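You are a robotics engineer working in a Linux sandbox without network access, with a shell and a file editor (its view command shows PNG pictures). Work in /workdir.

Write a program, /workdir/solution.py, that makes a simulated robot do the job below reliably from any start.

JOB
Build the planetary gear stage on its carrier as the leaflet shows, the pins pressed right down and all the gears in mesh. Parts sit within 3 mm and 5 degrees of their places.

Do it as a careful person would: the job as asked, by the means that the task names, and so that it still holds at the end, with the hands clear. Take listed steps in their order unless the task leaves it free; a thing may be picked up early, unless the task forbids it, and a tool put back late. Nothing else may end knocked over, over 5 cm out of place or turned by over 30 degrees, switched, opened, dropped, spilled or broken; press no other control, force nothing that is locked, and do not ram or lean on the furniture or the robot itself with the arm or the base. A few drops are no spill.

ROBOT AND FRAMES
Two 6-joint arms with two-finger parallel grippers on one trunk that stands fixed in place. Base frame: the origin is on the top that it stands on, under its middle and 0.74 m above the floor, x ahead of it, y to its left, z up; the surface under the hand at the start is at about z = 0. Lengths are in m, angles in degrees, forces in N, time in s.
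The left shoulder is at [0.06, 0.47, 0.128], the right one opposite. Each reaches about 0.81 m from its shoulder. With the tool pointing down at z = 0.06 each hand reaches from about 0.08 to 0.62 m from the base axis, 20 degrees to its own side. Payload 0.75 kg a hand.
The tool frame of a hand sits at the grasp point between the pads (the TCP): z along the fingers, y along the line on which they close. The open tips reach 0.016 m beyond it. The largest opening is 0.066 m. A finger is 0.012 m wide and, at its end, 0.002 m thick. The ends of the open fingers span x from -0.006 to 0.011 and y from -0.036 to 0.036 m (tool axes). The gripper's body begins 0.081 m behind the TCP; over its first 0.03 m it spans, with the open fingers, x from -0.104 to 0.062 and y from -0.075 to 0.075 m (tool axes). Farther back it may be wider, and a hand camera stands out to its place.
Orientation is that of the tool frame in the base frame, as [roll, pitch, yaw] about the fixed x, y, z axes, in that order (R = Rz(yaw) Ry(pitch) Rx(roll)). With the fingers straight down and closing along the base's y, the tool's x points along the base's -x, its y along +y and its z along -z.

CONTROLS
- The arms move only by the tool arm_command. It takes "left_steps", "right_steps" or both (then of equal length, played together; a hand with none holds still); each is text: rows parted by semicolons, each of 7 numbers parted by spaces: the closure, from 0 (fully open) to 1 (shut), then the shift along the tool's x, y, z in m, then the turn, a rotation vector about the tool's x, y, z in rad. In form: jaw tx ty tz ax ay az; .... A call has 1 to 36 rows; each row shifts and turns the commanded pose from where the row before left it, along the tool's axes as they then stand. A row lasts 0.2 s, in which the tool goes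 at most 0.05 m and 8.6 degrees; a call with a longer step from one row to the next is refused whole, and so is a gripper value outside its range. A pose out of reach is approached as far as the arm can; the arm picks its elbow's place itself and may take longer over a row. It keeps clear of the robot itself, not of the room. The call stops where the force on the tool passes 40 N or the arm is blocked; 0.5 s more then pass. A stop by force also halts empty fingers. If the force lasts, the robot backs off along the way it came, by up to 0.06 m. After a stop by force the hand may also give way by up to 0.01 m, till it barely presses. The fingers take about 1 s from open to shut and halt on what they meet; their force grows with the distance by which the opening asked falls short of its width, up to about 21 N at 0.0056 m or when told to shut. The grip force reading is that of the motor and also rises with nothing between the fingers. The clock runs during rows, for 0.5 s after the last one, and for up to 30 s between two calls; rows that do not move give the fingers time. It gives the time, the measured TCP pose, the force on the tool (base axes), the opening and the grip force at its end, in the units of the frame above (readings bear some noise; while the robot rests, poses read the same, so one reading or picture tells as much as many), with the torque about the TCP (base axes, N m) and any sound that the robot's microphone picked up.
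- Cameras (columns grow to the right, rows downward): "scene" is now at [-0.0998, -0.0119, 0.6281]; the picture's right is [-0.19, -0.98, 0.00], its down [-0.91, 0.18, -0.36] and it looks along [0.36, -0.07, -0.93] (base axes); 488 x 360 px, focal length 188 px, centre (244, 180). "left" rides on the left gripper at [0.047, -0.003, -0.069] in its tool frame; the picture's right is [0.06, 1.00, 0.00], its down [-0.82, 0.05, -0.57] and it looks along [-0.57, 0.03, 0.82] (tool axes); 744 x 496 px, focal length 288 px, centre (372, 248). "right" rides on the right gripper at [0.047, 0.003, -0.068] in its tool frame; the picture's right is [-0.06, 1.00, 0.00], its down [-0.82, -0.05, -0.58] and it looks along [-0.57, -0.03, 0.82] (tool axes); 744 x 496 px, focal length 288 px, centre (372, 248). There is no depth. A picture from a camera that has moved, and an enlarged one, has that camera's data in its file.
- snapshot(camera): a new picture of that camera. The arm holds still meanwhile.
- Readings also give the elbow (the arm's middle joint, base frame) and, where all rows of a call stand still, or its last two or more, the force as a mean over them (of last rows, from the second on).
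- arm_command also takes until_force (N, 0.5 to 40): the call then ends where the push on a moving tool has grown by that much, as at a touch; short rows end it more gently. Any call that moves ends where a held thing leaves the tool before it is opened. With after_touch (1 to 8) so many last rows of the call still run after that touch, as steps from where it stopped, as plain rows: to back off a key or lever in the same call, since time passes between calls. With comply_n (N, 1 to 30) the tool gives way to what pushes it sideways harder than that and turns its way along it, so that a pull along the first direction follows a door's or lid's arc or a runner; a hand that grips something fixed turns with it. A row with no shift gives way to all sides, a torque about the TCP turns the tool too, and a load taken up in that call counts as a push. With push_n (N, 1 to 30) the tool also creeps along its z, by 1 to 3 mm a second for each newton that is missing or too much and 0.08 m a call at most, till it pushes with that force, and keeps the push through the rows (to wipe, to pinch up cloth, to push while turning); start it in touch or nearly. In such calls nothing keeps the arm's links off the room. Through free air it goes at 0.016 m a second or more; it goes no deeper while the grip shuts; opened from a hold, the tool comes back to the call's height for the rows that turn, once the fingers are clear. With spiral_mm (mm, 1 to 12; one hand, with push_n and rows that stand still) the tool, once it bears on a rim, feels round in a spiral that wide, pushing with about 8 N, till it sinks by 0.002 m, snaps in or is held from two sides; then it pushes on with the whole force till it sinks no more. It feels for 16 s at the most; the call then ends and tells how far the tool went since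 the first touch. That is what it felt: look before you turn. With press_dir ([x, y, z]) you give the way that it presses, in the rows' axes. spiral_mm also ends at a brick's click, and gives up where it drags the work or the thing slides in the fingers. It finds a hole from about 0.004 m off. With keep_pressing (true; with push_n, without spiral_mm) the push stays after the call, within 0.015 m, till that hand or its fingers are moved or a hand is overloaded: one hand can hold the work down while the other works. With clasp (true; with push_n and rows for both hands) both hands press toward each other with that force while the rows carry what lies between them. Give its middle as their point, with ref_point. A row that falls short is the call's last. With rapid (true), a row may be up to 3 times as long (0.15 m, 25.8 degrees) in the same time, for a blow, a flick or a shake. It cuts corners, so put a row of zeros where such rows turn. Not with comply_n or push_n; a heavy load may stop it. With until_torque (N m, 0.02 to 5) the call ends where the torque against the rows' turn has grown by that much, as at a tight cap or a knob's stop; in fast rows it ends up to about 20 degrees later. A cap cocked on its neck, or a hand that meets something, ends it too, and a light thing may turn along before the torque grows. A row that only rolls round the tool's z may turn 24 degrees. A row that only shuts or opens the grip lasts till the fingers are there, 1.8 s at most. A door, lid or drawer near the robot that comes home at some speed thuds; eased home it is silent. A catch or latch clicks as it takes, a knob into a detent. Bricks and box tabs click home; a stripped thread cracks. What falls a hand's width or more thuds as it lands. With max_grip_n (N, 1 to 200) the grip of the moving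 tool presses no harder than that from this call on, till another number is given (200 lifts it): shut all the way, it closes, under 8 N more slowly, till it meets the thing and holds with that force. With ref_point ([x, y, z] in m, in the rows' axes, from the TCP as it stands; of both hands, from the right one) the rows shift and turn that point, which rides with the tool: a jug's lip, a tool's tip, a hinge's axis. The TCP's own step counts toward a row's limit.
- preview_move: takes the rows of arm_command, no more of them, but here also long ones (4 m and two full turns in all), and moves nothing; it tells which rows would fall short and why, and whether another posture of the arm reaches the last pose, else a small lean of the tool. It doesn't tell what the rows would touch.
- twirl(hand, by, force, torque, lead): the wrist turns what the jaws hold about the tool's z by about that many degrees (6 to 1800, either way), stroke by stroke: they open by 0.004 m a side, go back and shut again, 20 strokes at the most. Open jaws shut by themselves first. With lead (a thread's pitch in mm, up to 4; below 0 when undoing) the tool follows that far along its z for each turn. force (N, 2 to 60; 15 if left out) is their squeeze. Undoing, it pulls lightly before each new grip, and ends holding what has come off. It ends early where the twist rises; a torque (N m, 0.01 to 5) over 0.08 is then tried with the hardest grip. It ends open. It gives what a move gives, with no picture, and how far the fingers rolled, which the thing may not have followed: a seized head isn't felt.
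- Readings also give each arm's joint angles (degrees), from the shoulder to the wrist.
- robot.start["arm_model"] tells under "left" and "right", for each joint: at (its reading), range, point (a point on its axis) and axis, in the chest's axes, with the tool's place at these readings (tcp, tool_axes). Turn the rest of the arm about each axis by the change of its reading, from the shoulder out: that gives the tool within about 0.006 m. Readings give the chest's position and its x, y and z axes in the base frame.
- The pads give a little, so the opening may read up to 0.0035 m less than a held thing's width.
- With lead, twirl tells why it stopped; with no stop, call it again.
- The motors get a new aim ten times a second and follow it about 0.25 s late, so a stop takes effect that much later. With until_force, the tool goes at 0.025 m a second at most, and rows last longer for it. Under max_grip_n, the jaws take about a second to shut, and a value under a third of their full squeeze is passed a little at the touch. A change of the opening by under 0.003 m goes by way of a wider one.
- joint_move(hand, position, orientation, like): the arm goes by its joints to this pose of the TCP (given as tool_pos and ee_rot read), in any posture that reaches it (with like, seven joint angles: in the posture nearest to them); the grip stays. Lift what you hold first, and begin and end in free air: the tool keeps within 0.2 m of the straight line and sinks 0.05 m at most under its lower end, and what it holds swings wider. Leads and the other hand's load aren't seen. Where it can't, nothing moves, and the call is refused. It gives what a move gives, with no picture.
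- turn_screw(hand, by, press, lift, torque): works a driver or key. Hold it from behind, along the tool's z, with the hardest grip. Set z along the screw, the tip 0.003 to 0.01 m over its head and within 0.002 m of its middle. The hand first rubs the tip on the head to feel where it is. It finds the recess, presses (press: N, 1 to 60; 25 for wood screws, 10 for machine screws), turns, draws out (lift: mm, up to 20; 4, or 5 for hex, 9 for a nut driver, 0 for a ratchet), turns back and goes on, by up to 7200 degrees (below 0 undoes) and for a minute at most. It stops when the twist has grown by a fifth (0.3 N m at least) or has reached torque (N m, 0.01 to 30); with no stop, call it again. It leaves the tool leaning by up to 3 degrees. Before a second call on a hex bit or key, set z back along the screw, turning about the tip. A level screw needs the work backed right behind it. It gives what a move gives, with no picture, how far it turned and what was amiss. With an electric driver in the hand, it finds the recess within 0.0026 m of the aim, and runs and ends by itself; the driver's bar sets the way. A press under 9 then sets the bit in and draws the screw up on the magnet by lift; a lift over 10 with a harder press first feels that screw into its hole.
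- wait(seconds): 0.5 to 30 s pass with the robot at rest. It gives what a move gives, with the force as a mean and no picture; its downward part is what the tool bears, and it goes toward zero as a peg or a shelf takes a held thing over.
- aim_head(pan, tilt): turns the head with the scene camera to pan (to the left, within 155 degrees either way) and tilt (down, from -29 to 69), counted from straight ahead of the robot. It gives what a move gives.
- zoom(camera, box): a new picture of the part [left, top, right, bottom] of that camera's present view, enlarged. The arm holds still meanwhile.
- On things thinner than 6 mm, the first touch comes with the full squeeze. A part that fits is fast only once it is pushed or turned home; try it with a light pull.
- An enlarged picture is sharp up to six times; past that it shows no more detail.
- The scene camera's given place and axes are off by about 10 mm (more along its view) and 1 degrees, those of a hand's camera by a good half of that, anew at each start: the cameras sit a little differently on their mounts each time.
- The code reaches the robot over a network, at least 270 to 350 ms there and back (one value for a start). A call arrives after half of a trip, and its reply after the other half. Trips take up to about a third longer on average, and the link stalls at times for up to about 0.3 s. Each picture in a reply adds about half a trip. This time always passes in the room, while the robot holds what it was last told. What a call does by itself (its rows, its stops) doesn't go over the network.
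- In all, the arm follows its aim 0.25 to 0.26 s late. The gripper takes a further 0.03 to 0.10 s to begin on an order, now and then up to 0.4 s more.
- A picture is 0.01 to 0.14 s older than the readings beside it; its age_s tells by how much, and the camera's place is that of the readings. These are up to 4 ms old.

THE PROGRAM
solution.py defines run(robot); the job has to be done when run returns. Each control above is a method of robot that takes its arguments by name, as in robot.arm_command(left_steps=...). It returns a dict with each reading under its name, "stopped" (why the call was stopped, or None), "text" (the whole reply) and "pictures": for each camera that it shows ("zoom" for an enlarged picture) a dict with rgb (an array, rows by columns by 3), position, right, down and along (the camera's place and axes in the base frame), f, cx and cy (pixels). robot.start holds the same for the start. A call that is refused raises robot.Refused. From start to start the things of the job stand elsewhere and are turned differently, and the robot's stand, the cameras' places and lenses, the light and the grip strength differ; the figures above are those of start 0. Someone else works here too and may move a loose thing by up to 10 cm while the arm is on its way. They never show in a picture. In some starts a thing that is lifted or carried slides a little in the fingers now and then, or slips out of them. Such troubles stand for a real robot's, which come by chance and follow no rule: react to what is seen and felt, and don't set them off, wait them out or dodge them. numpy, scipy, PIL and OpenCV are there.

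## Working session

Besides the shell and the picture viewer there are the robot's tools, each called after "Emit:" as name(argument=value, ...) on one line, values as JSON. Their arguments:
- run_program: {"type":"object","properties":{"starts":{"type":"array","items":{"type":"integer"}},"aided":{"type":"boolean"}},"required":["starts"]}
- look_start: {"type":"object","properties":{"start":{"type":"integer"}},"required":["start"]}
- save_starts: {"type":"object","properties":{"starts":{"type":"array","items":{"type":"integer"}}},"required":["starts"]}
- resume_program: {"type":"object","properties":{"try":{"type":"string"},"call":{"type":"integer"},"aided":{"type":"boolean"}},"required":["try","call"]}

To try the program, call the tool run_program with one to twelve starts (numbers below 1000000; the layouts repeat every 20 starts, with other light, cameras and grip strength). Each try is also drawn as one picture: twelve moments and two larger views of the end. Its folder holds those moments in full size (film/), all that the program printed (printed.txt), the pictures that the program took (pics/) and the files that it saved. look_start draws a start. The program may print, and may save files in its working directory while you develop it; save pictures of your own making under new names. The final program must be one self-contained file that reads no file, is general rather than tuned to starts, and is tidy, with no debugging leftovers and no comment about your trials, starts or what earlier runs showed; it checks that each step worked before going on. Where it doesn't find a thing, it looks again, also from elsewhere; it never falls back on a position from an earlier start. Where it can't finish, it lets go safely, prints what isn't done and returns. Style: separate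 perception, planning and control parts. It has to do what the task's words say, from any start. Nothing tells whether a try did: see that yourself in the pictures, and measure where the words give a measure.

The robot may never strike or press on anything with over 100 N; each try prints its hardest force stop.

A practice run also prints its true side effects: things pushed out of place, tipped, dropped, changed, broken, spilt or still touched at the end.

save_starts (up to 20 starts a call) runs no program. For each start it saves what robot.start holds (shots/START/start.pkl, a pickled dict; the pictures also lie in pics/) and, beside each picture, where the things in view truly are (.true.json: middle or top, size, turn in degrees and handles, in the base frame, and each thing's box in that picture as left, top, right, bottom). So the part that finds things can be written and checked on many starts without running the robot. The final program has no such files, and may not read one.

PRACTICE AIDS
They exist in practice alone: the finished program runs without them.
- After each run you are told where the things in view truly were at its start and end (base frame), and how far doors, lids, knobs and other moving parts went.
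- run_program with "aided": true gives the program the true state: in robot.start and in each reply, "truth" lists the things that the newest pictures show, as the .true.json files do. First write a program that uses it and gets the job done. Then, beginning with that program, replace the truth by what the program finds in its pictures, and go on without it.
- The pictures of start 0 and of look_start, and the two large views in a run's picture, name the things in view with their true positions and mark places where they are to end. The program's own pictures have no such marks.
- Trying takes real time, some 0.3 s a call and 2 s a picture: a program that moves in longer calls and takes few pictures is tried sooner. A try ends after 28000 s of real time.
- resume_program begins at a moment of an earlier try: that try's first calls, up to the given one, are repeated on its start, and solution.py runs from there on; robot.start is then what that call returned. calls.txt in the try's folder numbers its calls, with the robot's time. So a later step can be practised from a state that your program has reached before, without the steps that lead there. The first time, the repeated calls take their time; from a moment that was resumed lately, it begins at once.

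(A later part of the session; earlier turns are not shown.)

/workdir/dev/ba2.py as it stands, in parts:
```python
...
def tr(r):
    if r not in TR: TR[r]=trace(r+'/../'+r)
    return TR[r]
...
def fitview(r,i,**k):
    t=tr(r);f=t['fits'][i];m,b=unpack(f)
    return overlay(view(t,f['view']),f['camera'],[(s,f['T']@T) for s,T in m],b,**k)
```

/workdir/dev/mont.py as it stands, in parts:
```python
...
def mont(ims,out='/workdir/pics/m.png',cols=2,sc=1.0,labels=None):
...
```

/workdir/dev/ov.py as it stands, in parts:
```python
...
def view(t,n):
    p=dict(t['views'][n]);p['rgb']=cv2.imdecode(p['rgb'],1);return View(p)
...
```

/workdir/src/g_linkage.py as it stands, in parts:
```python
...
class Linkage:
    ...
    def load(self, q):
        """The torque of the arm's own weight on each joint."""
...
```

Emit:
run_program(starts=[3,16,5,6], aided=true)

```text
start 3: the program ran to its end; ended at 361 s after 179 calls; force stops 0; side effects: none; picture: runs/013_start3/film.png
truly, at the start (base frame, m): flanged bronze bush middle [0.033, 0.095, 0.008], turned -114.0 degrees; planet gear middle [0.119, -0.218, 0.007], turned -110.0 degrees; flanged bronze bush middle [0.11, 0.072, 0.008], turned -91.0 degrees; planet gear middle [0.11, -0.303, 0.007], turned -95.0 degrees; flanged bronze bush middle [0.008, 0.162, 0.008], turned -117.0 degrees; planet gear middle [0.02, -0.299, 0.007], turned -43.0 degrees; sun gear shaft middle [0.215, -0.389, 0.036], turned -90.0 degrees; carrier plate middle [0.23, 0.341, 0.01], turned -97.0 degrees; ring gear middle [0.221, 0.113, 0.007], turned -93.0 degrees; planet pin middle [0.215, -0.251, 0.024], turned -90.0 degrees; planet pin middle [0.215, -0.293, 0.024], turned -90.0 degrees; planet pin middle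 [0.215, -0.335, 0.024], turned -90.0 degrees; steel parts dish middle [0.495, 0.43, 0.021], turned -90.0 degrees; gear stage leaflet middle [0.464, -0.139, 0.133], turned -99.0 degrees; paint brush middle [0.515, -0.51, 0.008], turned -76.0 degrees
truly, at the end (base frame, m): flanged bronze bush middle [0.033, 0.095, 0.008], turned -114.0 degrees; planet gear middle [0.119, -0.218, 0.007], turned -110.0 degrees; flanged bronze bush middle [0.11, 0.072, 0.008], turned -91.0 degrees; planet gear middle [0.11, -0.303, 0.007], turned -95.0 degrees; flanged bronze bush middle [0.008, 0.162, 0.008], turned -117.0 degrees; planet gear middle [0.02, -0.299, 0.007], turned -43.0 degrees; sun gear shaft middle [0.215, -0.389, 0.036], turned -90.0 degrees; carrier plate middle [0.23, 0.341, 0.01], turned -97.0 degrees; ring gear middle [0.221, 0.113, 0.007], turned -93.0 degrees; planet pin middle [0.133, -0.079, 0.034], turned -62.0 degrees; planet pin middle [0.133, -0.022, 0.034], turned -61.0 degrees; steel parts dish middle [0.495, 0.43, 0.021], turned -90.0 degrees; paint brush middle [0.515, -0.51, 0.008], turned -76.0 degrees; gear stage leaflet middle [0.464, -0.139, 0.133], turned -99.0 degrees
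Trying again: the bush wasn't picked up.
Trying again: the bush wasn't picked up.
Trying again: the bush wasn't picked up.
Trying again: the bush wasn't picked up.
3 ^^^
  File "solution.py", line 1534, in step
    raise Trouble(f"the {kind.name} couldn't be fitted")
<run_path>.Trouble: the bush couldn't be fitted

real 510

start 16: the program ran to its end; ended at 725 s after 325 calls; force stops 0; side effects: none; picture: runs/013_start16/film.png
truly, at the start (base frame, m): flanged bronze bush middle [0.25, -0.24, 0.008], turned 104.0 degrees; planet gear middle [0.241, 0.057, 0.007], turned 126.0 degrees; flanged bronze bush middle [0.255, -0.319, 0.008], turned 72.0 degrees; planet gear middle [0.24, 0.147, 0.007], turned 112.0 degrees; flanged bronze bush middle [0.141, -0.281, 0.008], turned 73.0 degrees; planet gear middle [0.131, 0.145, 0.007], turned 92.0 degrees; sun gear shaft middle [0.035, 0.239, 0.036], turned 90.0 degrees; carrier plate middle [0.199, -0.472, 0.01], turned 92.0 degrees; ring gear middle [0.02, -0.243, 0.007], turned 64.0 degrees; planet pin middle [0.035, 0.101, 0.024], turned 90.0 degrees; planet pin middle [0.035, 0.143, 0.024], turned 90.0 degrees; planet pin middle [0.035, 0.185, 0.024], turned 90.0 degrees
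truly, at the end (base frame, m): flanged bronze bush middle [0.116, -0.071, 0.034], turned 130.0 degrees; planet gear middle [0.067, -0.1, 0.035], turned 117.0 degrees; planet gear middle [0.116, -0.071, 0.035], turned 94.0 degrees; planet gear middle [0.117, -0.129, 0.035], turned 95.0 degrees; sun gear shaft middle [0.1, -0.1, 0.046], turned 104.0 degrees; carrier plate middle [0.104, -0.107, 0.053], turned -150.0 degrees; ring gear middle [0.1, -0.1, 0.035], turned 112.0 degrees; planet pin middle [0.117, -0.071, 0.034], turned 88.0 degrees; planet pin middle [0.117, -0.129, 0.034], turned 94.0 degrees; planet pin middle [0.067, -0.1, 0.034], turned 98.0 degrees
real 1041

start 5: the program ran to its end; ended at 669 s after 331 calls; force stops 0; side effects: planet sun is still touched; picture: runs/013_start5/film.png
truly, at the start (base frame, m): flanged bronze bush middle [0.044, 0.186, 0.008], turned -124.0 degrees; planet gear middle [0.165, -0.06, 0.007], turned -60.0 degrees; flanged bronze bush middle [-0.026, 0.187, 0.008], turned -103.0 degrees; planet gear middle [0.042, -0.186, 0.007], turned -81.0 degrees; flanged bronze bush middle [0.041, 0.309, 0.008], turned -124.0 degrees; planet gear middle [0.129, -0.314, 0.007], turned -112.0 degrees; sun gear shaft middle [0.215, -0.289, 0.036], turned -90.0 degrees; carrier plate middle [0.188, 0.379, 0.01], turned -99.0 degrees; ring gear middle [0.198, 0.245, 0.007], turned -84.0 degrees; planet pin middle [0.215, -0.151, 0.024], turned -90.0 degrees; planet pin middle [0.215, -0.193, 0.024], turned -90.0 degrees; planet pin middle [0.215, -0.235, 0.024], turned -90.0 degrees; steel parts dish middle [0.495, 0.53, 0.021], turned -90.0 degrees; paint brush middle [0.515, -0.41, 0.008], turned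 -76.0 degrees
truly, at the end (base frame, m): flanged bronze bush middle [0.133, 0.079, 0.034], turned -111.0 degrees; planet gear middle [0.134, 0.021, 0.035], turned -51.0 degrees; flanged bronze bush middle [0.134, 0.021, 0.034], turned -105.0 degrees; planet gear middle [0.133, 0.079, 0.035], turned -49.0 degrees; flanged bronze bush middle [0.183, 0.05, 0.034], turned -99.0 degrees; planet gear middle [0.183, 0.05, 0.035], turned -105.0 degrees; sun gear shaft middle [0.15, 0.051, 0.076], turned -61.0 degrees; carrier plate middle [0.188, 0.379, 0.01], turned -99.0 degrees; ring gear middle [0.15, 0.051, 0.035], turned -56.0 degrees; planet pin middle [0.133, 0.021, 0.034], turned -74.0 degrees; planet pin middle [0.183, 0.05, 0.034], turned -72.0 degrees; gear stage leaflet middle [0.477, 0.027, 0.133], turned -99.0 degrees; steel parts dish middle [0.495, 0.53, 0.021], turned -90.0 degrees
Trying again: the bush isn't where it was.
Trying again: the sun isn't seen in the hand.
Trying again: the sun isn't seen in the hand.
Trying again: the sun isn't seen in the hand.
Trying again: the sun isn't seen in the hand.
10 ^^^^
  File "solution.py", line 1534, in step
    raise Trouble(f"the {kind.name} couldn't be fitted")
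<run_path>.Trouble: the sun couldn't be fitted

real 996

start 6: the program ran to its end; ended at 481 s after 219 calls; force stops 0; side effects: planet gear is still touched; picture: runs/013_start6/film.png
truly, at the start (base frame, m): flanged bronze bush middle [0.052, 0.11, 0.008], turned -105.0 degrees; planet gear middle [0.019, -0.111, 0.007], turned -72.0 degrees; flanged bronze bush middle [-0.007, 0.098, 0.008], turned -121.0 degrees; planet gear middle [0.075, -0.203, 0.007], turned -118.0 degrees; flanged bronze bush middle [-0.029, 0.256, 0.008], turned -95.0 degrees; planet gear middle [-0.028, -0.265, 0.007], turned -42.0 degrees; sun gear shaft middle [0.215, -0.389, 0.036], turned -90.0 degrees; carrier plate middle [0.207, 0.299, 0.01], turned -59.0 degrees; ring gear middle [0.203, 0.105, 0.007], turned -57.0 degrees; planet pin middle [0.215, -0.251, 0.024], turned -90.0 degrees; planet pin middle [0.215, -0.293, 0.024], turned -90.0 degrees; planet pin middle [0.215, -0.335, 0.024], turned -90.0 degrees; steel parts dish middle [0.495, 0.43, 0.021], turned -90.0 degrees; gear stage leaflet middle [0.452, 0.062, 0.133], turned -75.0 degrees; paint brush middle [0.515, -0.51, 0.008], turned -76.0 degrees
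truly, at the end (base frame, m): flanged bronze bush middle [0.133, -0.021, 0.034], turned -105.0 degrees; planet gear middle [0.132, -0.029, 0.071], turned -96.0 degrees; flanged bronze bush middle [0.134, -0.078, 0.034], turned 125.0 degrees; planet gear middle [0.184, -0.05, 0.035], turned -133.0 degrees; flanged bronze bush middle [0.184, -0.05, 0.034], turned -60.0 degrees; planet gear middle [-0.016, -0.177, 0.007], turned -61.0 degrees; sun gear shaft middle [0.215, -0.389, 0.036], turned -90.0 degrees; carrier plate middle [0.207, 0.299, 0.01], turned -59.0 degrees; ring gear middle [0.203, 0.105, 0.007], turned -57.0 degrees; planet pin middle [0.134, -0.079, 0.034], turned -65.0 degrees; planet pin middle [0.133, -0.021, 0.035], turned -61.0 degrees; planet pin middle [0.183, -0.05, 0.034], turned -61.0 degrees; gear stage leaflet middle [0.452, 0.062, 0.133], turned -75.0 degrees; steel parts dish middle [0.495, 0.43, 0.021], turned -90.0 degrees
Trying again: the right arm was stopped on its way.
Trying again: the planet isn't seen in the hand.
Trying again: the planet isn't seen in the hand.
Trying again: the planet isn't seen in the hand.
Trying again: the planet isn't seen in the hand.
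7 ^
  File "solution.py", line 1534, in step
    raise Trouble(f"the {kind.name} couldn't be fitted")
<run_path>.Trouble: the planet couldn't be fitted

real 699
```

```bash
cd /workdir; echo S3; awk '/CKPT 3 /,0' runs/013_start3/log.txt | cut -c1-200 | head -30; echo S5; awk '/CKPT 10 /,0' runs/013_start5/log.txt | cut -c1-200 | head -24; echo S6;  awk '/CKPT 6 /,0' runs/013_start6/log.txt | grep -v poise | cut -c1-260 | head -70
```

```text
S3
 177.8 c95 p29 CKPT 3 call 95
 177.8 c95 p29 install ('bush', array([182.77, -49.98,  26.  ]))
 182.9 c96 p29 travel -> ('right', array([ 1.35,  0.41, -0.73, -0.09, -0.03,  0.23]), 'q', array([ 77.,  -8.,  80.,   2., 109.,  -0.]))
 189.3 c97 p29   fit#43 v0 fingers 0.41 n132 [ 4.36 -3.22  1.66 -0.28 -0.02  0.31]
 196.2 c98 p29 travel -> ('left', array([-2.34, -2.38,  1.32, -0.49,  0.22, -0.2 ]), 'q', array([-80.,  24.,  63.,  -0.,  93.,  -0.]))
 196.2 c99 p30   fit#44 v26 fixture 0.72 n661 [-8.79  3.65 20.28 -0.8   2.13  1.82]
 200.4 c100 p30 travel -> ('left', array([ 0.25,  1.02, -2.14,  0.33,  0.25,  0.12]), 'q', array([-82.,  28.,  64.,  -3.,  89., -34.]))
 200.4 c101 p31   fit#45 v27 fixture 0.70 n640 [-0.18 -2.47 -0.54 -0.06  0.25  0.06]
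 205.8 c102 p31 travel -> ('left', array([ 3.12,  0.32,  1.6 ,  0.16, -0.26,  0.15]), 'q', array([-77.,  29.,  61.,  -2.,  91.,  46.]))
 205.8 c103 p32   fit#46 v28 fixture 0.70 n644 [ 4.86  3.4   0.   -0.25  0.72 -0.02]
 205.8 c103 p32 calibrate -> (array([-0.77,  0.48,  2.59,  2.58, -2.7 ,  1.07, -0.03, -0.16]), array([ 0.75, -0.11, -1.08, -4.5 ,  4.28,  0.78]), array([0.04, 0.05, 0.04]))
 205.8 c103 p32 pick ('left', 'bush', array([  7.96, 162.09,   0.  ]), 'tilt 0')
 209.7 c104 p32 set_fingers -> 38.0 -> 38.1
 216.2 c105 p32 travel -> ('left', array([-1.14, -0.16, -0.89, -0.04,  0.04, -0.04]), 'q', array([-100.,   -3.,  119.,   -3.,   64.,    3.]))
 216.2 c106 p33   fit#47 v29 bush 0.78 n169 [ 0.68  6.51  0.63 -0.5   0.08 -0.  ]
 218.8 c108 p34   fit#48 v30 bush 0.75 n161 [ 0.73  2.37  0.86 -0.08  0.15  0.  ]
 223.1 c111 p34 poise -> (True, array([-0.49, -0.28,  0.  , -0.19,  0.03,  0.09]), 'h -0.6', {'tries': 4})
 224.8 c112 p34 set_fingers -> 0.0 -> 0.0
 224.8 c112 p34 pick TROUBLE the bush wasn't picked up
 224.8 c112 p34 install TROUBLE the bush wasn't picked up
 226.2 c113 p34 set_fingers -> 10.0 -> 9.9
 230.8 c114 p34 travel -> ('left', array([-1.55,  0.69, -1.67,  0.15, -0.07, -0.05]), 'q', array([-100.,   -9.,   78.,   -2.,  112.,   -2.]))
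 240.2 c123 p41   fit#49 v32 stand 0.87 n116 [-2.58  0.65 21.62  0.1   0.22 -0.14]
 240.2 c123 p41 survey -> [('sun', [215.0, -388.0]), ('ring', [221.0, 113.0]), ('plate', [221.0, 342.0]), ('planet', [20.0, -298.0]), ('planet', [118.0, -217.0]), ('planet', [110.0, -302.0]), ('bush',
 240.2 c123 p41 install ('bush', array([182.77, -49.98,  26.  ]))
 240.2 c123 p41 pick ('left', 'bush', array([  7.97, 162.03,   0.  ]), 'tilt 0')
 249.0 c124 p41 set_fingers -> 38.0 -> 38.1
 256.8 c125 p41 travel -> ('left', array([-0.27, -1.74,  1.54, -0.12, -0.26,  0.07]), 'q', array([-100.,   -3.,  119.,   -2.,   64.,    3.]))
 256.8 c126 p42   fit#50 v33 bush 0.77 n170 [ 0.43  6.27  1.   -0.46  0.03 -0.  ]
 259.6 c128 p43   fit#51 v34 bush 0.76 n160 [ 0.78  2.55  0.3  -0.22  0.27  0.  ]
S5
 584.6 c296 p82 CKPT 10 call 296
 584.6 c296 p82 install ('sun', array([149.49,  50.82,  16.  ]))
 589.5 c297 p82 travel -> ('left', array([ 0.88,  0.42,  2.06, -0.12, -0.06,  0.37]), 'q', array([-73.,  -8.,  79.,  -0., 109.,   1.]))
 595.9 c298 p82 pick ('right', 'sun', array([ 214.39, -287.87,    6.  ]), 'tilt 0')
 597.7 c299 p82 set_fingers -> 32.0 -> 31.9
 602.5 c300 p82 travel -> ('right', array([ 0.92,  1.33,  1.16,  0.19,  0.13, -0.02]), 'q', array([ 51., -19., 130.,   1.,  67.,  -2.]))
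 602.5 c301 p83   fit#118 v74 rack 0.70 n156 [-0.38 -1.49  0.04  0.09  0.24  0.18]
 602.5 c301 p83   fit#119 v74 sun 0.67 n100 [ 0.08  0.04 -0.23  0.   -0.03 -0.  ]
 605.4 c303 p84   fit#120 v75 rack 0.65 n142 [-0.12 -0.   -0.5  -0.18  0.15 -0.11]
 605.4 c303 p84   fit#121 v75 sun 0.66 n100 [-0.15 -0.06 -0.11 -0.11  0.2   0.  ]
 607.6 c304 p84 poise -> (True, array([-0.22, -0.32, -0.  ,  0.11,  0.11,  0.34]), 'h 0.3', {'tries': 4})
 609.2 c305 p84 set_fingers -> 0.0 -> 10.9
 611.4 c306 p84 pick -> [ 0.53  0.    0.31 -0.16  0.06 -0.34]
 618.9 c307 p84 travel -> ('right', array([-0.03,  0.45,  1.2 ,  0.1 , -0.21,  0.06]), 'q', array([81., 38., 57.,  0., 82., -1.]))
 618.9 c308 p85   fit#122 v76 sun 0.64 n84 [ 0.13  0.09 -1.26  0.89  0.31 -0.  ]
 618.9 c308 p85   fit#123 v76 fixture 0.55 n714 [-0.    0.34 -0.12 -0.17 -0.07 -0.1 ]
 618.9 c308 p85 _sight_work -> ('foot', array([149.53,  50.95,  44.5 ]), 'lean 0.9')
 621.5 c309 p85 poise -> (True, array([ 0.17,  0.12, -0.  ,  0.05,  0.26, -0.02]), 'h 3.5', {'tries': 4})
 621.5 c310 p86   fit#124 v77 sun 0.64 n85 [-0.08  0.01  0.12 -0.05 -0.07  0.  ]
 621.5 c310 p86   fit#125 v77 fixture 0.54 n678 [-0.1  -0.18 -0.2   0.06 -0.01  0.04]
 621.5 c310 p86 _sight_work -> ('foot', array([148.7 ,  51.92,  32.5 ]), 'lean 0.4')
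 621.5 c310 p86 poise -> (False, array([ 0.89, -0.46, -0.  ,  0.05,  0.16, -0.  ]), 'h 3.6', {'tries': 0})
 627.9 c314 p86 poise -> (False, array([ 0.13,  0.79, -0.  ,  0.09,  0.08, -0.06]), 'h 3.1', {'tries': 4})
 627.9 c315 p87   fit#126 v78 sun 0.64 n84 [ 0.04  0.01 -0.13 -0.01 -0.06 -0.  ]
S6
 344.4 c158 p43 CKPT 6 call 158
 344.4 c158 p43 install ('planet', array([182.66, -51.45,  28.  ]))
 352.6 c159 p43 travel -> ('left', array([ 0.93,  0.48, -0.88,  0.32, -0.06,  0.01]), 'q', array([-80.,  -8.,  79.,   2., 108.,  -0.]))
 359.3 c160 p43 pick ('right', 'planet', array([ -28.06, -264.97,    0.  ]), 'tilt 0')
 360.9 c161 p43 set_fingers -> 58.5 -> 58.5
 370.8 c163 p43 travel -> ('right', array([ 0.54,  1.71, -0.34,  0.12,  0.16, -0.07]), 'q', array([114., -16., 137.,   1.,  57.,  -4.]))
 370.8 c164 p44   fit#63 v40 planet 0.73 n127 [ 0.11 -0.21 -0.83  0.01 -0.07  0.  ]
 373.8 c166 p45   fit#64 v41 planet 0.75 n126 [ 0.04  0.25 -0.02  0.1   0.13 -0.  ]
 377.6 c168 p45 set_fingers -> 0.0 -> 38.1
 379.8 c169 p45 pick -> [ 0.04  0.   -0.77 -0.01 -0.29 -0.3 ]
 384.0 c170 p45 STOPPED stopped in row 16 (right hand): the held thing left the tool; the commanded pose is now the measured one
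 384.0 c170 p45 TEXT ['stopped in row 16 (right hand): the held thing left the tool; the commanded pose is now the measured one']
 384.0 c170 p45 travel TROUBLE the right arm was stopped on its way
 384.0 c170 p45 install TROUBLE the right arm was stopped on its way
 385.6 c171 p45 set_fingers -> 10.0 -> 10.1
 388.9 c172 p45 travel -> ('right', array([-0.71, -4.98,  8.28,  2.15, -0.3 ,  0.23]), 'q', array([ 83., -10.,  80.,   1., 106.,   2.]))
 397.2 c181 p52   fit#65 v43 stand 0.88 n116 [-3.38 -3.23 22.3  -0.09 -0.33  0.38]
 397.2 c181 p52 survey -> [('sun', [214.0, -388.0]), ('ring', [203.0, 103.0]), ('plate', [200.0, 294.0]), ('planet', [75.0, -204.0]), ('planet', [17.0, -112.0])]
 397.2 c181 p52 install ('planet', array([182.66, -51.45,  28.  ]))
 397.2 c181 p52 pick ('right', 'planet', array([  74.61, -204.11,    0.  ]), 'tilt 0')
 406.3 c182 p52 set_fingers -> 58.5 -> 58.5
 413.5 c183 p52 travel -> ('right', array([-0.2 ,  2.43,  1.77,  0.64,  0.24, -0.25]), 'q', array([ 88.,  -9., 129.,   2.,  57.,  -0.]))
 413.5 c184 p53   fit#66 v44 planet 0.73 n127 [ 0.18 -0.11 -0.51  0.05 -0.03 -0.  ]
 416.5 c186 p54   fit#67 v45 planet 0.56 n125 [-0.03  0.08  0.54  0.12 -0.08 -0.  ]
 420.4 c188 p54 set_fingers -> 0.0 -> 38.6
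 422.5 c189 p54 pick -> [-0.08  0.   -0.67 -0.16  0.03 -0.02]
 427.3 c190 p54 travel -> ('right', array([ 2.17, -2.14,  0.48, -0.15, -0.06, -0.22]), 'q', array([74., 19., 91.,  1., 67.,  1.]))
 427.3 c191 p55   fit#68 v46 planet 0.64 n125 [-0.32  0.02  0.04 -0.27  0.36 -0.  ]
 427.3 c191 p55   fit#69 v46 fixture 0.71 n484 [ 0.05  0.49  0.25 -0.26  0.13  0.14]
 427.3 c191 p55 _sight_work -> ('foot', array([185.24, -53.44,  65.45]), 'lean 0.1')
 431.2 c194 p56   fit#70 v47 planet 0.63 n125 [-0.11 -0.    0.13  0.02 -0.18 -0.  ]
 431.2 c194 p56   fit#71 v47 fixture 0.71 n401 [ 0.05 -0.02 -0.07 -0.02  0.06  0.03]
 431.2 c194 p56 _sight_work -> ('foot', array([182.86, -50.5 ,  46.47]), 'lean 0.6')
 434.9 c195 p56 dip -> (True, array([-0.3 ,  0.57,  3.55, -0.21, -0.08, -0.05]), array([-1.8, -4.8,  8.5]))
 440.0 c196 p56 wriggle -> (True, array([-0.67, -1.12, -4.11, -0.15,  0.13, -0.12]), array([ 0.3, -0.6, -3.3]))
 442.0 c197 p56 lower -> (True, array([ 0.4 ,  0.12, -0.83, -0.12, -0.07,  0.2 ]), array([ 0.3,  1.4, 12.8]))
 444.8 c199 p56 set_fingers -> 44.5 -> 44.5
 448.9 c201 p56 set_fingers -> 66.0 -> 66.1
 448.9 c202 p57   fit#72 v48 fixture 0.65 n740 [ 0.06 -0.46 -0.27  0.14  0.13 -0.1 ]
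 448.9 c202 p57   fit#73 v48 planet 0.76 n77 [ 0.47  0.06  0.   -0.19  0.76 -0.  ]
 448.9 c202 p57 inspect -> (True, array([ 0.47,  0.06,  0.  , -0.19,  0.76, -0.  ]))
 448.9 c202 p57 TRUTH [182.66 -51.45  28.  ] [('planet gear', [0.184, -0.05, 0.035], 0, [0.028, 0.042])]
 448.9 c202 p57 CKPT 7 call 202
 448.9 c202 p57 install ('planet', array([133.16, -22.87,  28.  ]))
 448.9 c202 p57 pick ('right', 'planet', array([  17.23, -111.71,    0.  ]), 'tilt 0')
 452.2 c203 p57 set_fingers -> 58.5 -> 58.0
 455.5 c204 p57 travel -> ('right', array([-0.97,  2.44, -1.23,  0.19,  0.2 , -0.16]), 'q', array([ 97.,   8., 109.,   1.,  60.,  32.]))
 455.5 c205 p58   fit#74 v49 planet 0.65 n126 [ 0.48  0.78 -0.79 -0.06  0.09  0.  ]
 458.5 c207 p59   fit#75 v50 planet 0.74 n126 [-6.17  0.39  0.04  0.03  0.03 -0.  ]
 464.3 c210 p59 set_fingers -> 0.0 -> 37.8
 466.5 c211 p59 pick -> [-0.26  0.    0.01 -0.63 -0.26  0.22]
 472.9 c212 p59 travel -> ('right', array([ 1.1 , -2.47, -1.34, -0.15,  0.38, -0.24]), 'q', array([81., 23., 86.,  1., 69.,  0.]))
 472.9 c213 p60   fit#76 v51 planet 0.17 n126 [ 1.62 -1.01  0.29 -0.48 -1.91  0.  ]
 472.9 c213 p60 _sight_work TROUBLE the planet isn't seen in the hand
 472.9 c213 p60 install TROUBLE the planet isn't seen in the hand
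 472.9 c213 p60 install ('planet', array([133.16, -22.87,  28.  ]))
 475.1 c214 p60 travel -> ('right', array([-0.59,  0.76,  0.47, -0.11, -0.04, -0.06]), 'q', array([82., 23., 85.,  1., 70.,  1.]))
 475.1 c215 p61   fit#77 v52 planet 0.18 n126 [ 5.66  0.39  2.52  0.61  0.08 -0.  ]
 475.1 c215 p61 _sight_work TROUBLE the planet isn't seen in the hand
 475.1 c215 p61 install TROUBLE the planet isn't seen in the hand
 475.1 c215 p61 install ('planet', array([133.16, -22.87,  28.  ]))
 477.3 c216 p61 travel -> ('right', array([-0.92, -0.05, -1.44, -0.08,  0.16, -0.05]), 'q', array([82., 23., 86.,  1., 69.,  1.]))
 477.3 c217 p62   fit#78 v53 planet 0.16 n126 [ 1.44  1.08  0.5  -0.56 -2.69  0.  ]
 477.3 c217 p62 _sight_work TROUBLE the planet isn't seen in the hand
 477.3 c217 p62 install TROUBLE the planet isn't seen in the hand
 477.3 c217 p62 install ('planet', array([133.16, -22.87,  28.  ]))
 479.8 c218 p62 travel -> ('right', array([-0.42, -0.14, -1.43, -0.09,  0.06, -0.05]), 'q', array([82., 23., 86.,  1., 69.,  1.]))
 479.8 c219 p63   fit#79 v54 planet 0.17 n126 [ 1.23  1.    0.93 -1.15 -3.05  0.  ]
 479.8 c219 p63 _sight_work TROUBLE the planet isn't seen in the hand
 479.8 c219 p63 install TROUBLE the planet isn't seen in the hand
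```

```bash
cd /workdir; awk '/CKPT 10 /,0' runs/013_start5/log.txt | grep -v poise | cut -c1-200 | sed -n '22,40p'; cd dev; python3 - <<'E'
from ba2 import *
t=tr('013_start6')
for c in(169,170,171,204,205,207,210,211,212,213):
    print(c,[(x['centre'],x['tilt'],x['foot_top_z']) for x in t['calls'][c-1][2]['truth'] if x['name']=='planet gear'])
t5=tr('013_start5')
mont([fitview('013_start3',43,size=740,box=(0,0,744,496)),fitview('013_start6',76,size=740,box=(0,0,744,496)),view(t5,t5['fits'][-1]['view']).rgb,cv2.resize(view(t,43).rgb,None,fx=0.55,fy=0.55)],cols=2)
E
```

```text
 627.9 c315 p87 _sight_work -> ('foot', array([148.33,  51.1 ,  31.99]), 'lean 0.3')
 630.5 c317 p88   fit#128 v79 sun 0.65 n85 [-0.02  0.    0.02 -0.04 -0.02 -0.  ]
 630.5 c317 p88   fit#129 v79 fixture 0.54 n678 [-0.15  0.18 -0.07 -0.02 -0.03  0.  ]
 630.5 c317 p88 _sight_work -> ('foot', array([148.76,  51.85,  32.16]), 'lean 0.5')
 634.2 c318 p88 dip -> (True, array([ 0.13,  0.42,  5.67,  0.3 , -0.22, -0.03]), array([-0.3, -2.7,  5.8]))
 639.3 c319 p88 wriggle -> (True, array([-0.75, -1.18, -0.11, -0.1 , -0.16,  0.27]), array([ -1.4, -10.9,  -1.8]))
 644.4 c320 p88 wriggle -> (True, array([ 0.71, -2.68, -0.58, -0.2 , -0.14,  0.27]), array([ -0.8, -11.2,  -1.5]))
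 646.3 c321 p88 lower -> (True, array([ 1.4 , -0.09,  6.76,  0.39, -0.22,  0.08]), array([-0.4, -5.6,  7.9]))
 651.4 c322 p88 wriggle -> (True, array([ 0.91, -2.39,  0.37, -0.4 , -0.13, -0.13]), array([ -1.9, -12.3,  -2.2]))
 656.6 c323 p88 wriggle -> (True, array([ 0.81, -2.49, -0.71, -0.5 , -0.12, -0.13]), array([ -0.7, -10.6,  -1. ]))
 658.3 c325 p89   fit#130 v80 sun 0.36 n79 [-1.93 -0.   -2.07 -0.75 -0.14 -0.  ]
 658.3 c325 p89 _sight_work TROUBLE the sun isn't seen in the hand
 658.3 c325 p89 install TROUBLE the sun isn't seen in the hand
 658.3 c325 p89 install ('sun', array([149.49,  50.82,  16.  ]))
 661.9 c326 p89 travel -> ('right', array([ 1.41, -0.57, -0.31,  0.18, -0.34, -0.22]), 'q', array([81., 38., 58.,  1., 81., -1.]))
 661.9 c327 p90   fit#131 v81 sun 0.37 n89 [ 3.66  0.19 -1.63 -0.94 -2.44  0.  ]
 661.9 c327 p90 _sight_work TROUBLE the sun isn't seen in the hand
 661.9 c327 p90 install TROUBLE the sun isn't seen in the hand
 661.9 c327 p90 install ('sun', array([149.49,  50.82,  16.  ]))
169 [([0.019, -0.111, 0.007], 0, [0.0, 0.014]), ([0.075, -0.203, 0.007], 0, [0.0, 0.014]), ([-0.027, -0.265, 0.032], 1, [0.025, 0.039])]
170 [([0.018, -0.11, 0.007], 0, [0.0, 0.014]), ([0.075, -0.203, 0.007], 0, [0.0, 0.014]), ([0.036, -0.131, 0.016], 31, [-0.002, 0.034])]
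171 [([0.018, -0.11, 0.007], 0, [0.0, 0.014]), ([0.075, -0.203, 0.007], 0, [0.0, 0.014]), ([0.036, -0.131, 0.016], 31, [-0.002, 0.034])]
204 [([0.018, -0.11, 0.007], 0, [0.0, 0.014]), ([0.184, -0.05, 0.035], 0, [0.028, 0.042]), ([0.036, -0.131, 0.016], 31, [-0.002, 0.034])]
205 [([0.018, -0.11, 0.007], 0, [0.0, 0.014]), ([0.184, -0.05, 0.035], 0, [0.028, 0.042]), ([0.036, -0.131, 0.016], 31, [-0.002, 0.034])]
207 [([0.012, -0.11, 0.007], 0, [0.0, 0.014]), ([0.184, -0.05, 0.035], 0, [0.028, 0.042]), ([0.042, -0.131, 0.02], 80, [0.0, 0.041])]
210 [([0.01, -0.118, 0.007], 0, [0.0, 0.014]), ([0.184, -0.05, 0.035], 0, [0.028, 0.042]), ([-0.016, -0.177, 0.007], 0, [0.0, 0.014])]
211 [([0.01, -0.119, 0.03], 1, [0.023, 0.037]), ([0.184, -0.05, 0.035], 0, [0.028, 0.042]), ([-0.016, -0.177, 0.007], 0, [0.0, 0.014])]
212 [([0.133, -0.032, 0.071], 1, [0.064, 0.078]), ([0.184, -0.05, 0.035], 0, [0.028, 0.042]), ([-0.016, -0.177, 0.007], 0, [0.0, 0.014])]
213 [([0.133, -0.032, 0.071], 1, [0.064, 0.078]), ([0.184, -0.05, 0.035], 0, [0.028, 0.042]), ([-0.016, -0.177, 0.007], 0, [0.0, 0.014])]
```

View /workdir/pics/m.png

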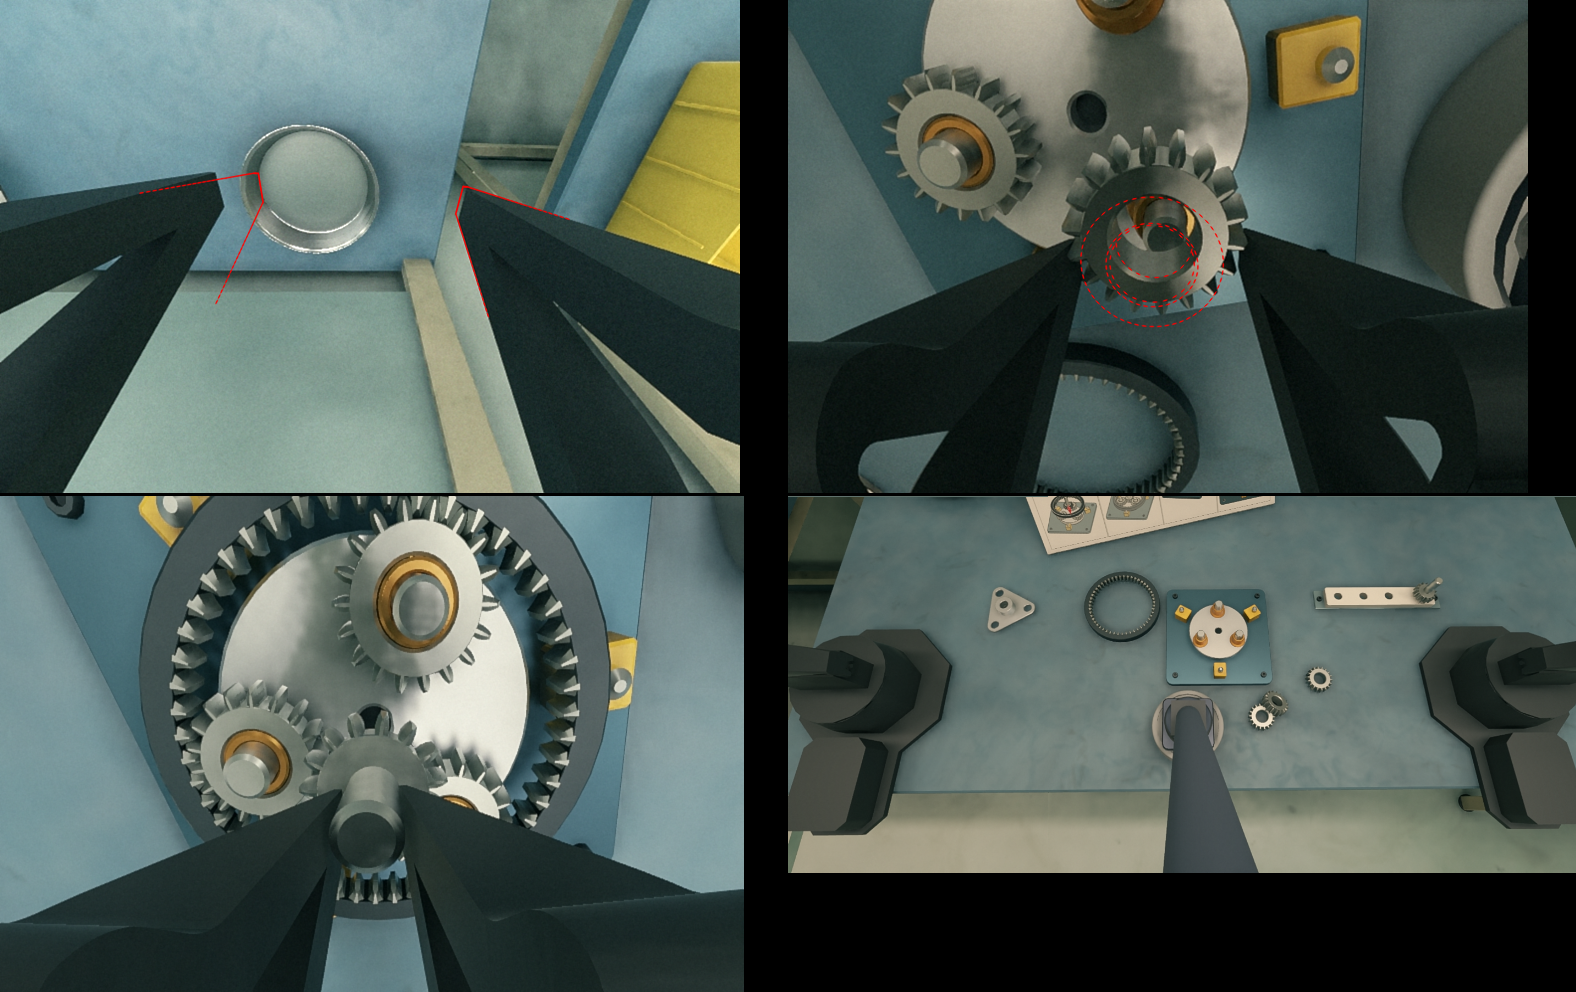

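```bash
cd /workdir/dev; python3 - <<'E'
from ba2 import *
t=tr('013_start3')
print([(i+1,r.get('left_gripper_width')) for i,(n,k,r) in enumerate(t['calls']) if i<6 or 92<i<100])
print(pickle.load(open('../runs/013_start3/ckpt0.pkl','rb'))['start']['left_gripper_width'])
print([(i+1,list(k)[0],k[list(k)[0]][:9]) for i,(n,k,r) in enumerate(t['calls']) if n=='arm_command' and i<100 and 'left_steps' in k])
t=tr('013_start5')
for c in range(315,326):
    r=t['calls'][c-1][2]
    print(c,[(x['name'][:4],x['centre'],x['tilt'],x['yaw'],x['foot_top_z']) for x in r['truth'] if x['name'][:3] in('sun','rin')],[x['yaw'] for x in r['truth'] if x['name']=='planet gear'],r.get('right_tool_pos'))
E
sed -n '/CKPT 0 /,/CKPT 3 /p' ../runs/013_start3/log.txt | grep -v "poise\|fit#\|set_f\|travel" | cut -c1-170
```

```text
[(1, 0.0659), (2, 0.0659), (3, 0.0659), (4, None), (5, None), (6, None), (94, 0.0659), (95, None), (96, 0.0659), (97, 0.0659), (98, 0.0659), (99, None), (100, 0.0659)]
0.0659
[(1, 'left_steps', '0.000000 '), (98, 'left_steps', '0.000000 '), (100, 'left_steps', '0.000000 ')]
315 [('sun ', [0.149, 0.05, 0.062], 1, -60.0, [0.032, 0.092]), ('ring', [0.15, 0.051, 0.035], 0, -55.0, [0.028, 0.042])] [-50.0, -48.0, -104.0] None
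316 [('sun ', [0.149, 0.051, 0.062], 1, -60.0, [0.032, 0.092]), ('ring', [0.15, 0.051, 0.035], 0, -55.0, [0.028, 0.042])] [-50.0, -48.0, -104.0] [0.1408, 0.0643, 0.0918]
317 [('sun ', [0.149, 0.051, 0.062], 1, -60.0, [0.032, 0.092]), ('ring', [0.15, 0.051, 0.035], 0, -55.0, [0.028, 0.042])] [-50.0, -48.0, -104.0] None
318 [('sun ', [0.149, 0.051, 0.06], 1, -60.0, [0.029, 0.09]), ('ring', [0.15, 0.051, 0.035], 0, -55.0, [0.028, 0.042])] [-50.0, -48.0, -104.0] [0.1408, 0.0648, 0.0892]
319 [('sun ', [0.148, 0.05, 0.059], 4, -61.0, [0.027, 0.09]), ('ring', [0.15, 0.05, 0.035], 0, -56.0, [0.028, 0.042])] [-49.0, -48.0, -111.0] [0.1399, 0.0632, 0.088]
320 [('sun ', [0.15, 0.05, 0.058], 9, -58.0, [0.025, 0.091]), ('ring', [0.15, 0.05, 0.035], 0, -56.0, [0.028, 0.042])] [-52.0, -49.0, -108.0] [0.1414, 0.0617, 0.0864]
321 [('sun ', [0.151, 0.052, 0.058], 9, -59.0, [0.025, 0.091]), ('ring', [0.15, 0.05, 0.035], 0, -56.0, [0.028, 0.042])] [-52.0, -48.0, -112.0] [0.1421, 0.0643, 0.0863]
322 [('sun ', [0.15, 0.049, 0.058], 9, -60.0, [0.024, 0.091]), ('ring', [0.15, 0.05, 0.035], 0, -56.0, [0.028, 0.042])] [-51.0, -49.0, -107.0] [0.1416, 0.062, 0.0855]
323 [('sun ', [0.15, 0.049, 0.057], 11, -60.0, [0.023, 0.09]), ('ring', [0.15, 0.051, 0.035], 0, -56.0, [0.028, 0.042])] [-51.0, -50.0, -105.0] [0.1415, 0.0619, 0.0838]
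324 [('sun ', [0.149, 0.051, 0.065], 11, -60.0, [0.031, 0.099]), ('ring', [0.15, 0.051, 0.035], 0, -56.0, [0.028, 0.042])] [-51.0, -49.0, -105.0] [0.1408, 0.0635, 0.0922]
325 [('sun ', [0.149, 0.051, 0.065], 11, -60.0, [0.031, 0.099]), ('ring', [0.15, 0.051, 0.035], 0, -56.0, [0.028, 0.042])] [-51.0, -49.0, -105.0] None
   7.7 c10 p7 CKPT 0 call 10
   7.7 c10 p7 install ('pin', array([182.77, -49.98,  14.  ]))
  30.2 c16 p10 calibrate -> (array([ 1.12,  0.07,  0.15, -1.96, -0.59, -0.21, -0.02, -0.21]), array([-0.05, -0.14, -0.02,  0.12,  0.91,  0.07]), array([-0.22,  0.22, -0.0
  30.2 c16 p10 pick ('right', 'pin', array([ 214.52, -334.11,    4.  ]), 'tilt 0')
  44.8 c24 p12 pick -> [-0.18  0.    0.12 -0.25 -0.24  0.17]
  50.3 c26 p13 _sight_work -> ('foot', array([182.37, -48.8 ,  36.94]), 'lean 0.2')
  53.4 c29 p14 _sight_work -> ('foot', array([183.13, -47.84,  29.41]), 'lean 1.3')
  56.5 c32 p15 _sight_work -> ('foot', array([183.57, -47.83,  29.65]), 'lean 1.2')
  58.4 c34 p16 _sight_work -> ('foot', array([183.55, -48.05,  29.64]), 'lean 1.3')
  61.6 c35 p16 dip -> (True, array([ 0.36, -0.01,  3.5 ,  0.53,  0.34, -0.02]), array([-0.6, -2.4,  2.4]))
  66.6 c36 p16 wriggle -> (True, array([-0.34, -0.86, -2.48, -0.2 , -0.06, -0.02]), array([-1.6, -3. , -2.9]))
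  68.2 c37 p16 lower -> (True, array([ 0.03, -0.66,  2.28,  0.13,  0.05,  0.11]), array([ 0.2,  1. , 11.1]))
  73.2 c38 p16 wriggle -> (True, array([-0.38, -0.74,  0.12,  0.08, -0.14,  0.21]), array([-0.3, -2.3, -2.3]))
  78.3 c39 p16 TEXT ['heard: snap']
  78.3 c39 p16 wriggle -> (True, array([-0.08, -1.95, -2.18, -0.23,  0.18, -0.78]), array([0.6, 2. , 9.7]))
  84.6 c44 p17 inspect -> (True, array([ 0.02, -0.01, -0.96,  1.03,  0.11, -0.  ]))
  84.6 c44 p17 TRUTH [182.77 -49.98  14.  ] [('planet pin', [0.183, -0.05, 0.034], 2, [0.014, 0.054])]
  84.6 c44 p17 CKPT 1 call 44
  84.6 c44 p17 install ('pin', array([133.3 , -21.34,  14.  ]))
  84.6 c44 p17 pick ('right', 'pin', array([ 214.4 , -292.11,    4.  ]), 'tilt 0')
  98.8 c52 p19 pick -> [1.   0.   0.94 0.01 0.26 0.11]
 104.3 c54 p20 _sight_work -> ('foot', array([135.29, -19.33,  40.94]), 'lean 0.3')
 108.6 c58 p21 _sight_work -> ('foot', array([133.35, -20.12,  28.46]), 'lean 0.2')
 111.7 c59 p21 dip -> (True, array([-0.57,  0.15,  2.79, -0.46, -0.06, -0.01]), array([-1.3, -3.2,  1.3]))
 113.5 c60 p21 lower -> (True, array([-0.56, -0.14,  0.97,  0.37,  0.05,  0.06]), array([0.9, 0.9, 8.2]))
 118.6 c61 p21 TEXT ['heard: snap']
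 118.6 c61 p21 wriggle -> (True, array([-0.76, -1.2 , -2.95, -0.05, -0.18, -0.44]), array([-1.3,  1.9, 10.3]))
 124.8 c66 p22 inspect -> (True, array([-0.13,  0.1 , -0.64,  0.33, -0.51, -0.  ]))
 124.8 c66 p22 TRUTH [133.3  -21.34  14.  ] [('planet pin', [0.133, -0.022, 0.034], 2, [0.014, 0.054])]
 124.8 c66 p22 CKPT 2 call 66
 124.8 c66 p22 install ('pin', array([133.24, -78.5 ,  14.  ]))
 124.8 c66 p22 pick ('right', 'pin', array([ 214.28, -250.11,    4.  ]), 'tilt 0')
 138.9 c74 p24 pick -> [-0.11  0.   -0.52 -0.    0.16  0.26]
 141.9 c76 p25 _sight_work -> ('foot', array([135.63, -78.52,  39.52]), 'lean 1.0')
 146.2 c80 p26 _sight_work -> ('foot', array([134.13, -76.47,  29.52]), 'lean 0.6')
 149.5 c83 p27 _sight_work -> ('foot', array([134.72, -76.44,  29.72]), 'lean 0.7')
 151.4 c85 p28 _sight_work -> ('foot', array([134.14, -76.82,  29.81]), 'lean 0.6')
 154.6 c86 p28 dip -> (True, array([-0.22,  0.35,  0.98, -0.72,  0.45, -0.02]), array([-0.4, -6.3,  3.2]))
 156.4 c87 p28 lower -> (True, array([ 0.05,  1.76,  3.68,  0.51, -0.21, -0.15]), array([-0.1, -0.4, 10.7]))
 161.4 c88 p28 wriggle -> (True, array([ 0.05,  1.54,  0.91,  0.54, -0.01, -0.35]), array([ 0.5, -2.2,  4.9]))
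 166.4 c89 p28 wriggle -> (True, array([-0.34,  0.84,  0.42,  0.42, -0.09, -0.05]), array([-0.6, -3.8,  1.2]))
 171.4 c90 p28 TEXT ['heard: snap']
 171.4 c90 p28 wriggle -> (True, array([-0.04, -0.55, -3.52, -0.16,  0.11, -0.14]), array([-0.4, -1.4,  9.8]))
 177.8 c95 p29 inspect -> (True, array([ 0.09, -0.01, -0.69, -0.05,  0.15, -0.  ]))
 177.8 c95 p29 TRUTH [133.24 -78.5   14.  ] [('planet pin', [0.133, -0.079, 0.034], 0, [0.014, 0.054])]
 177.8 c95 p29 CKPT 3 call 95
```

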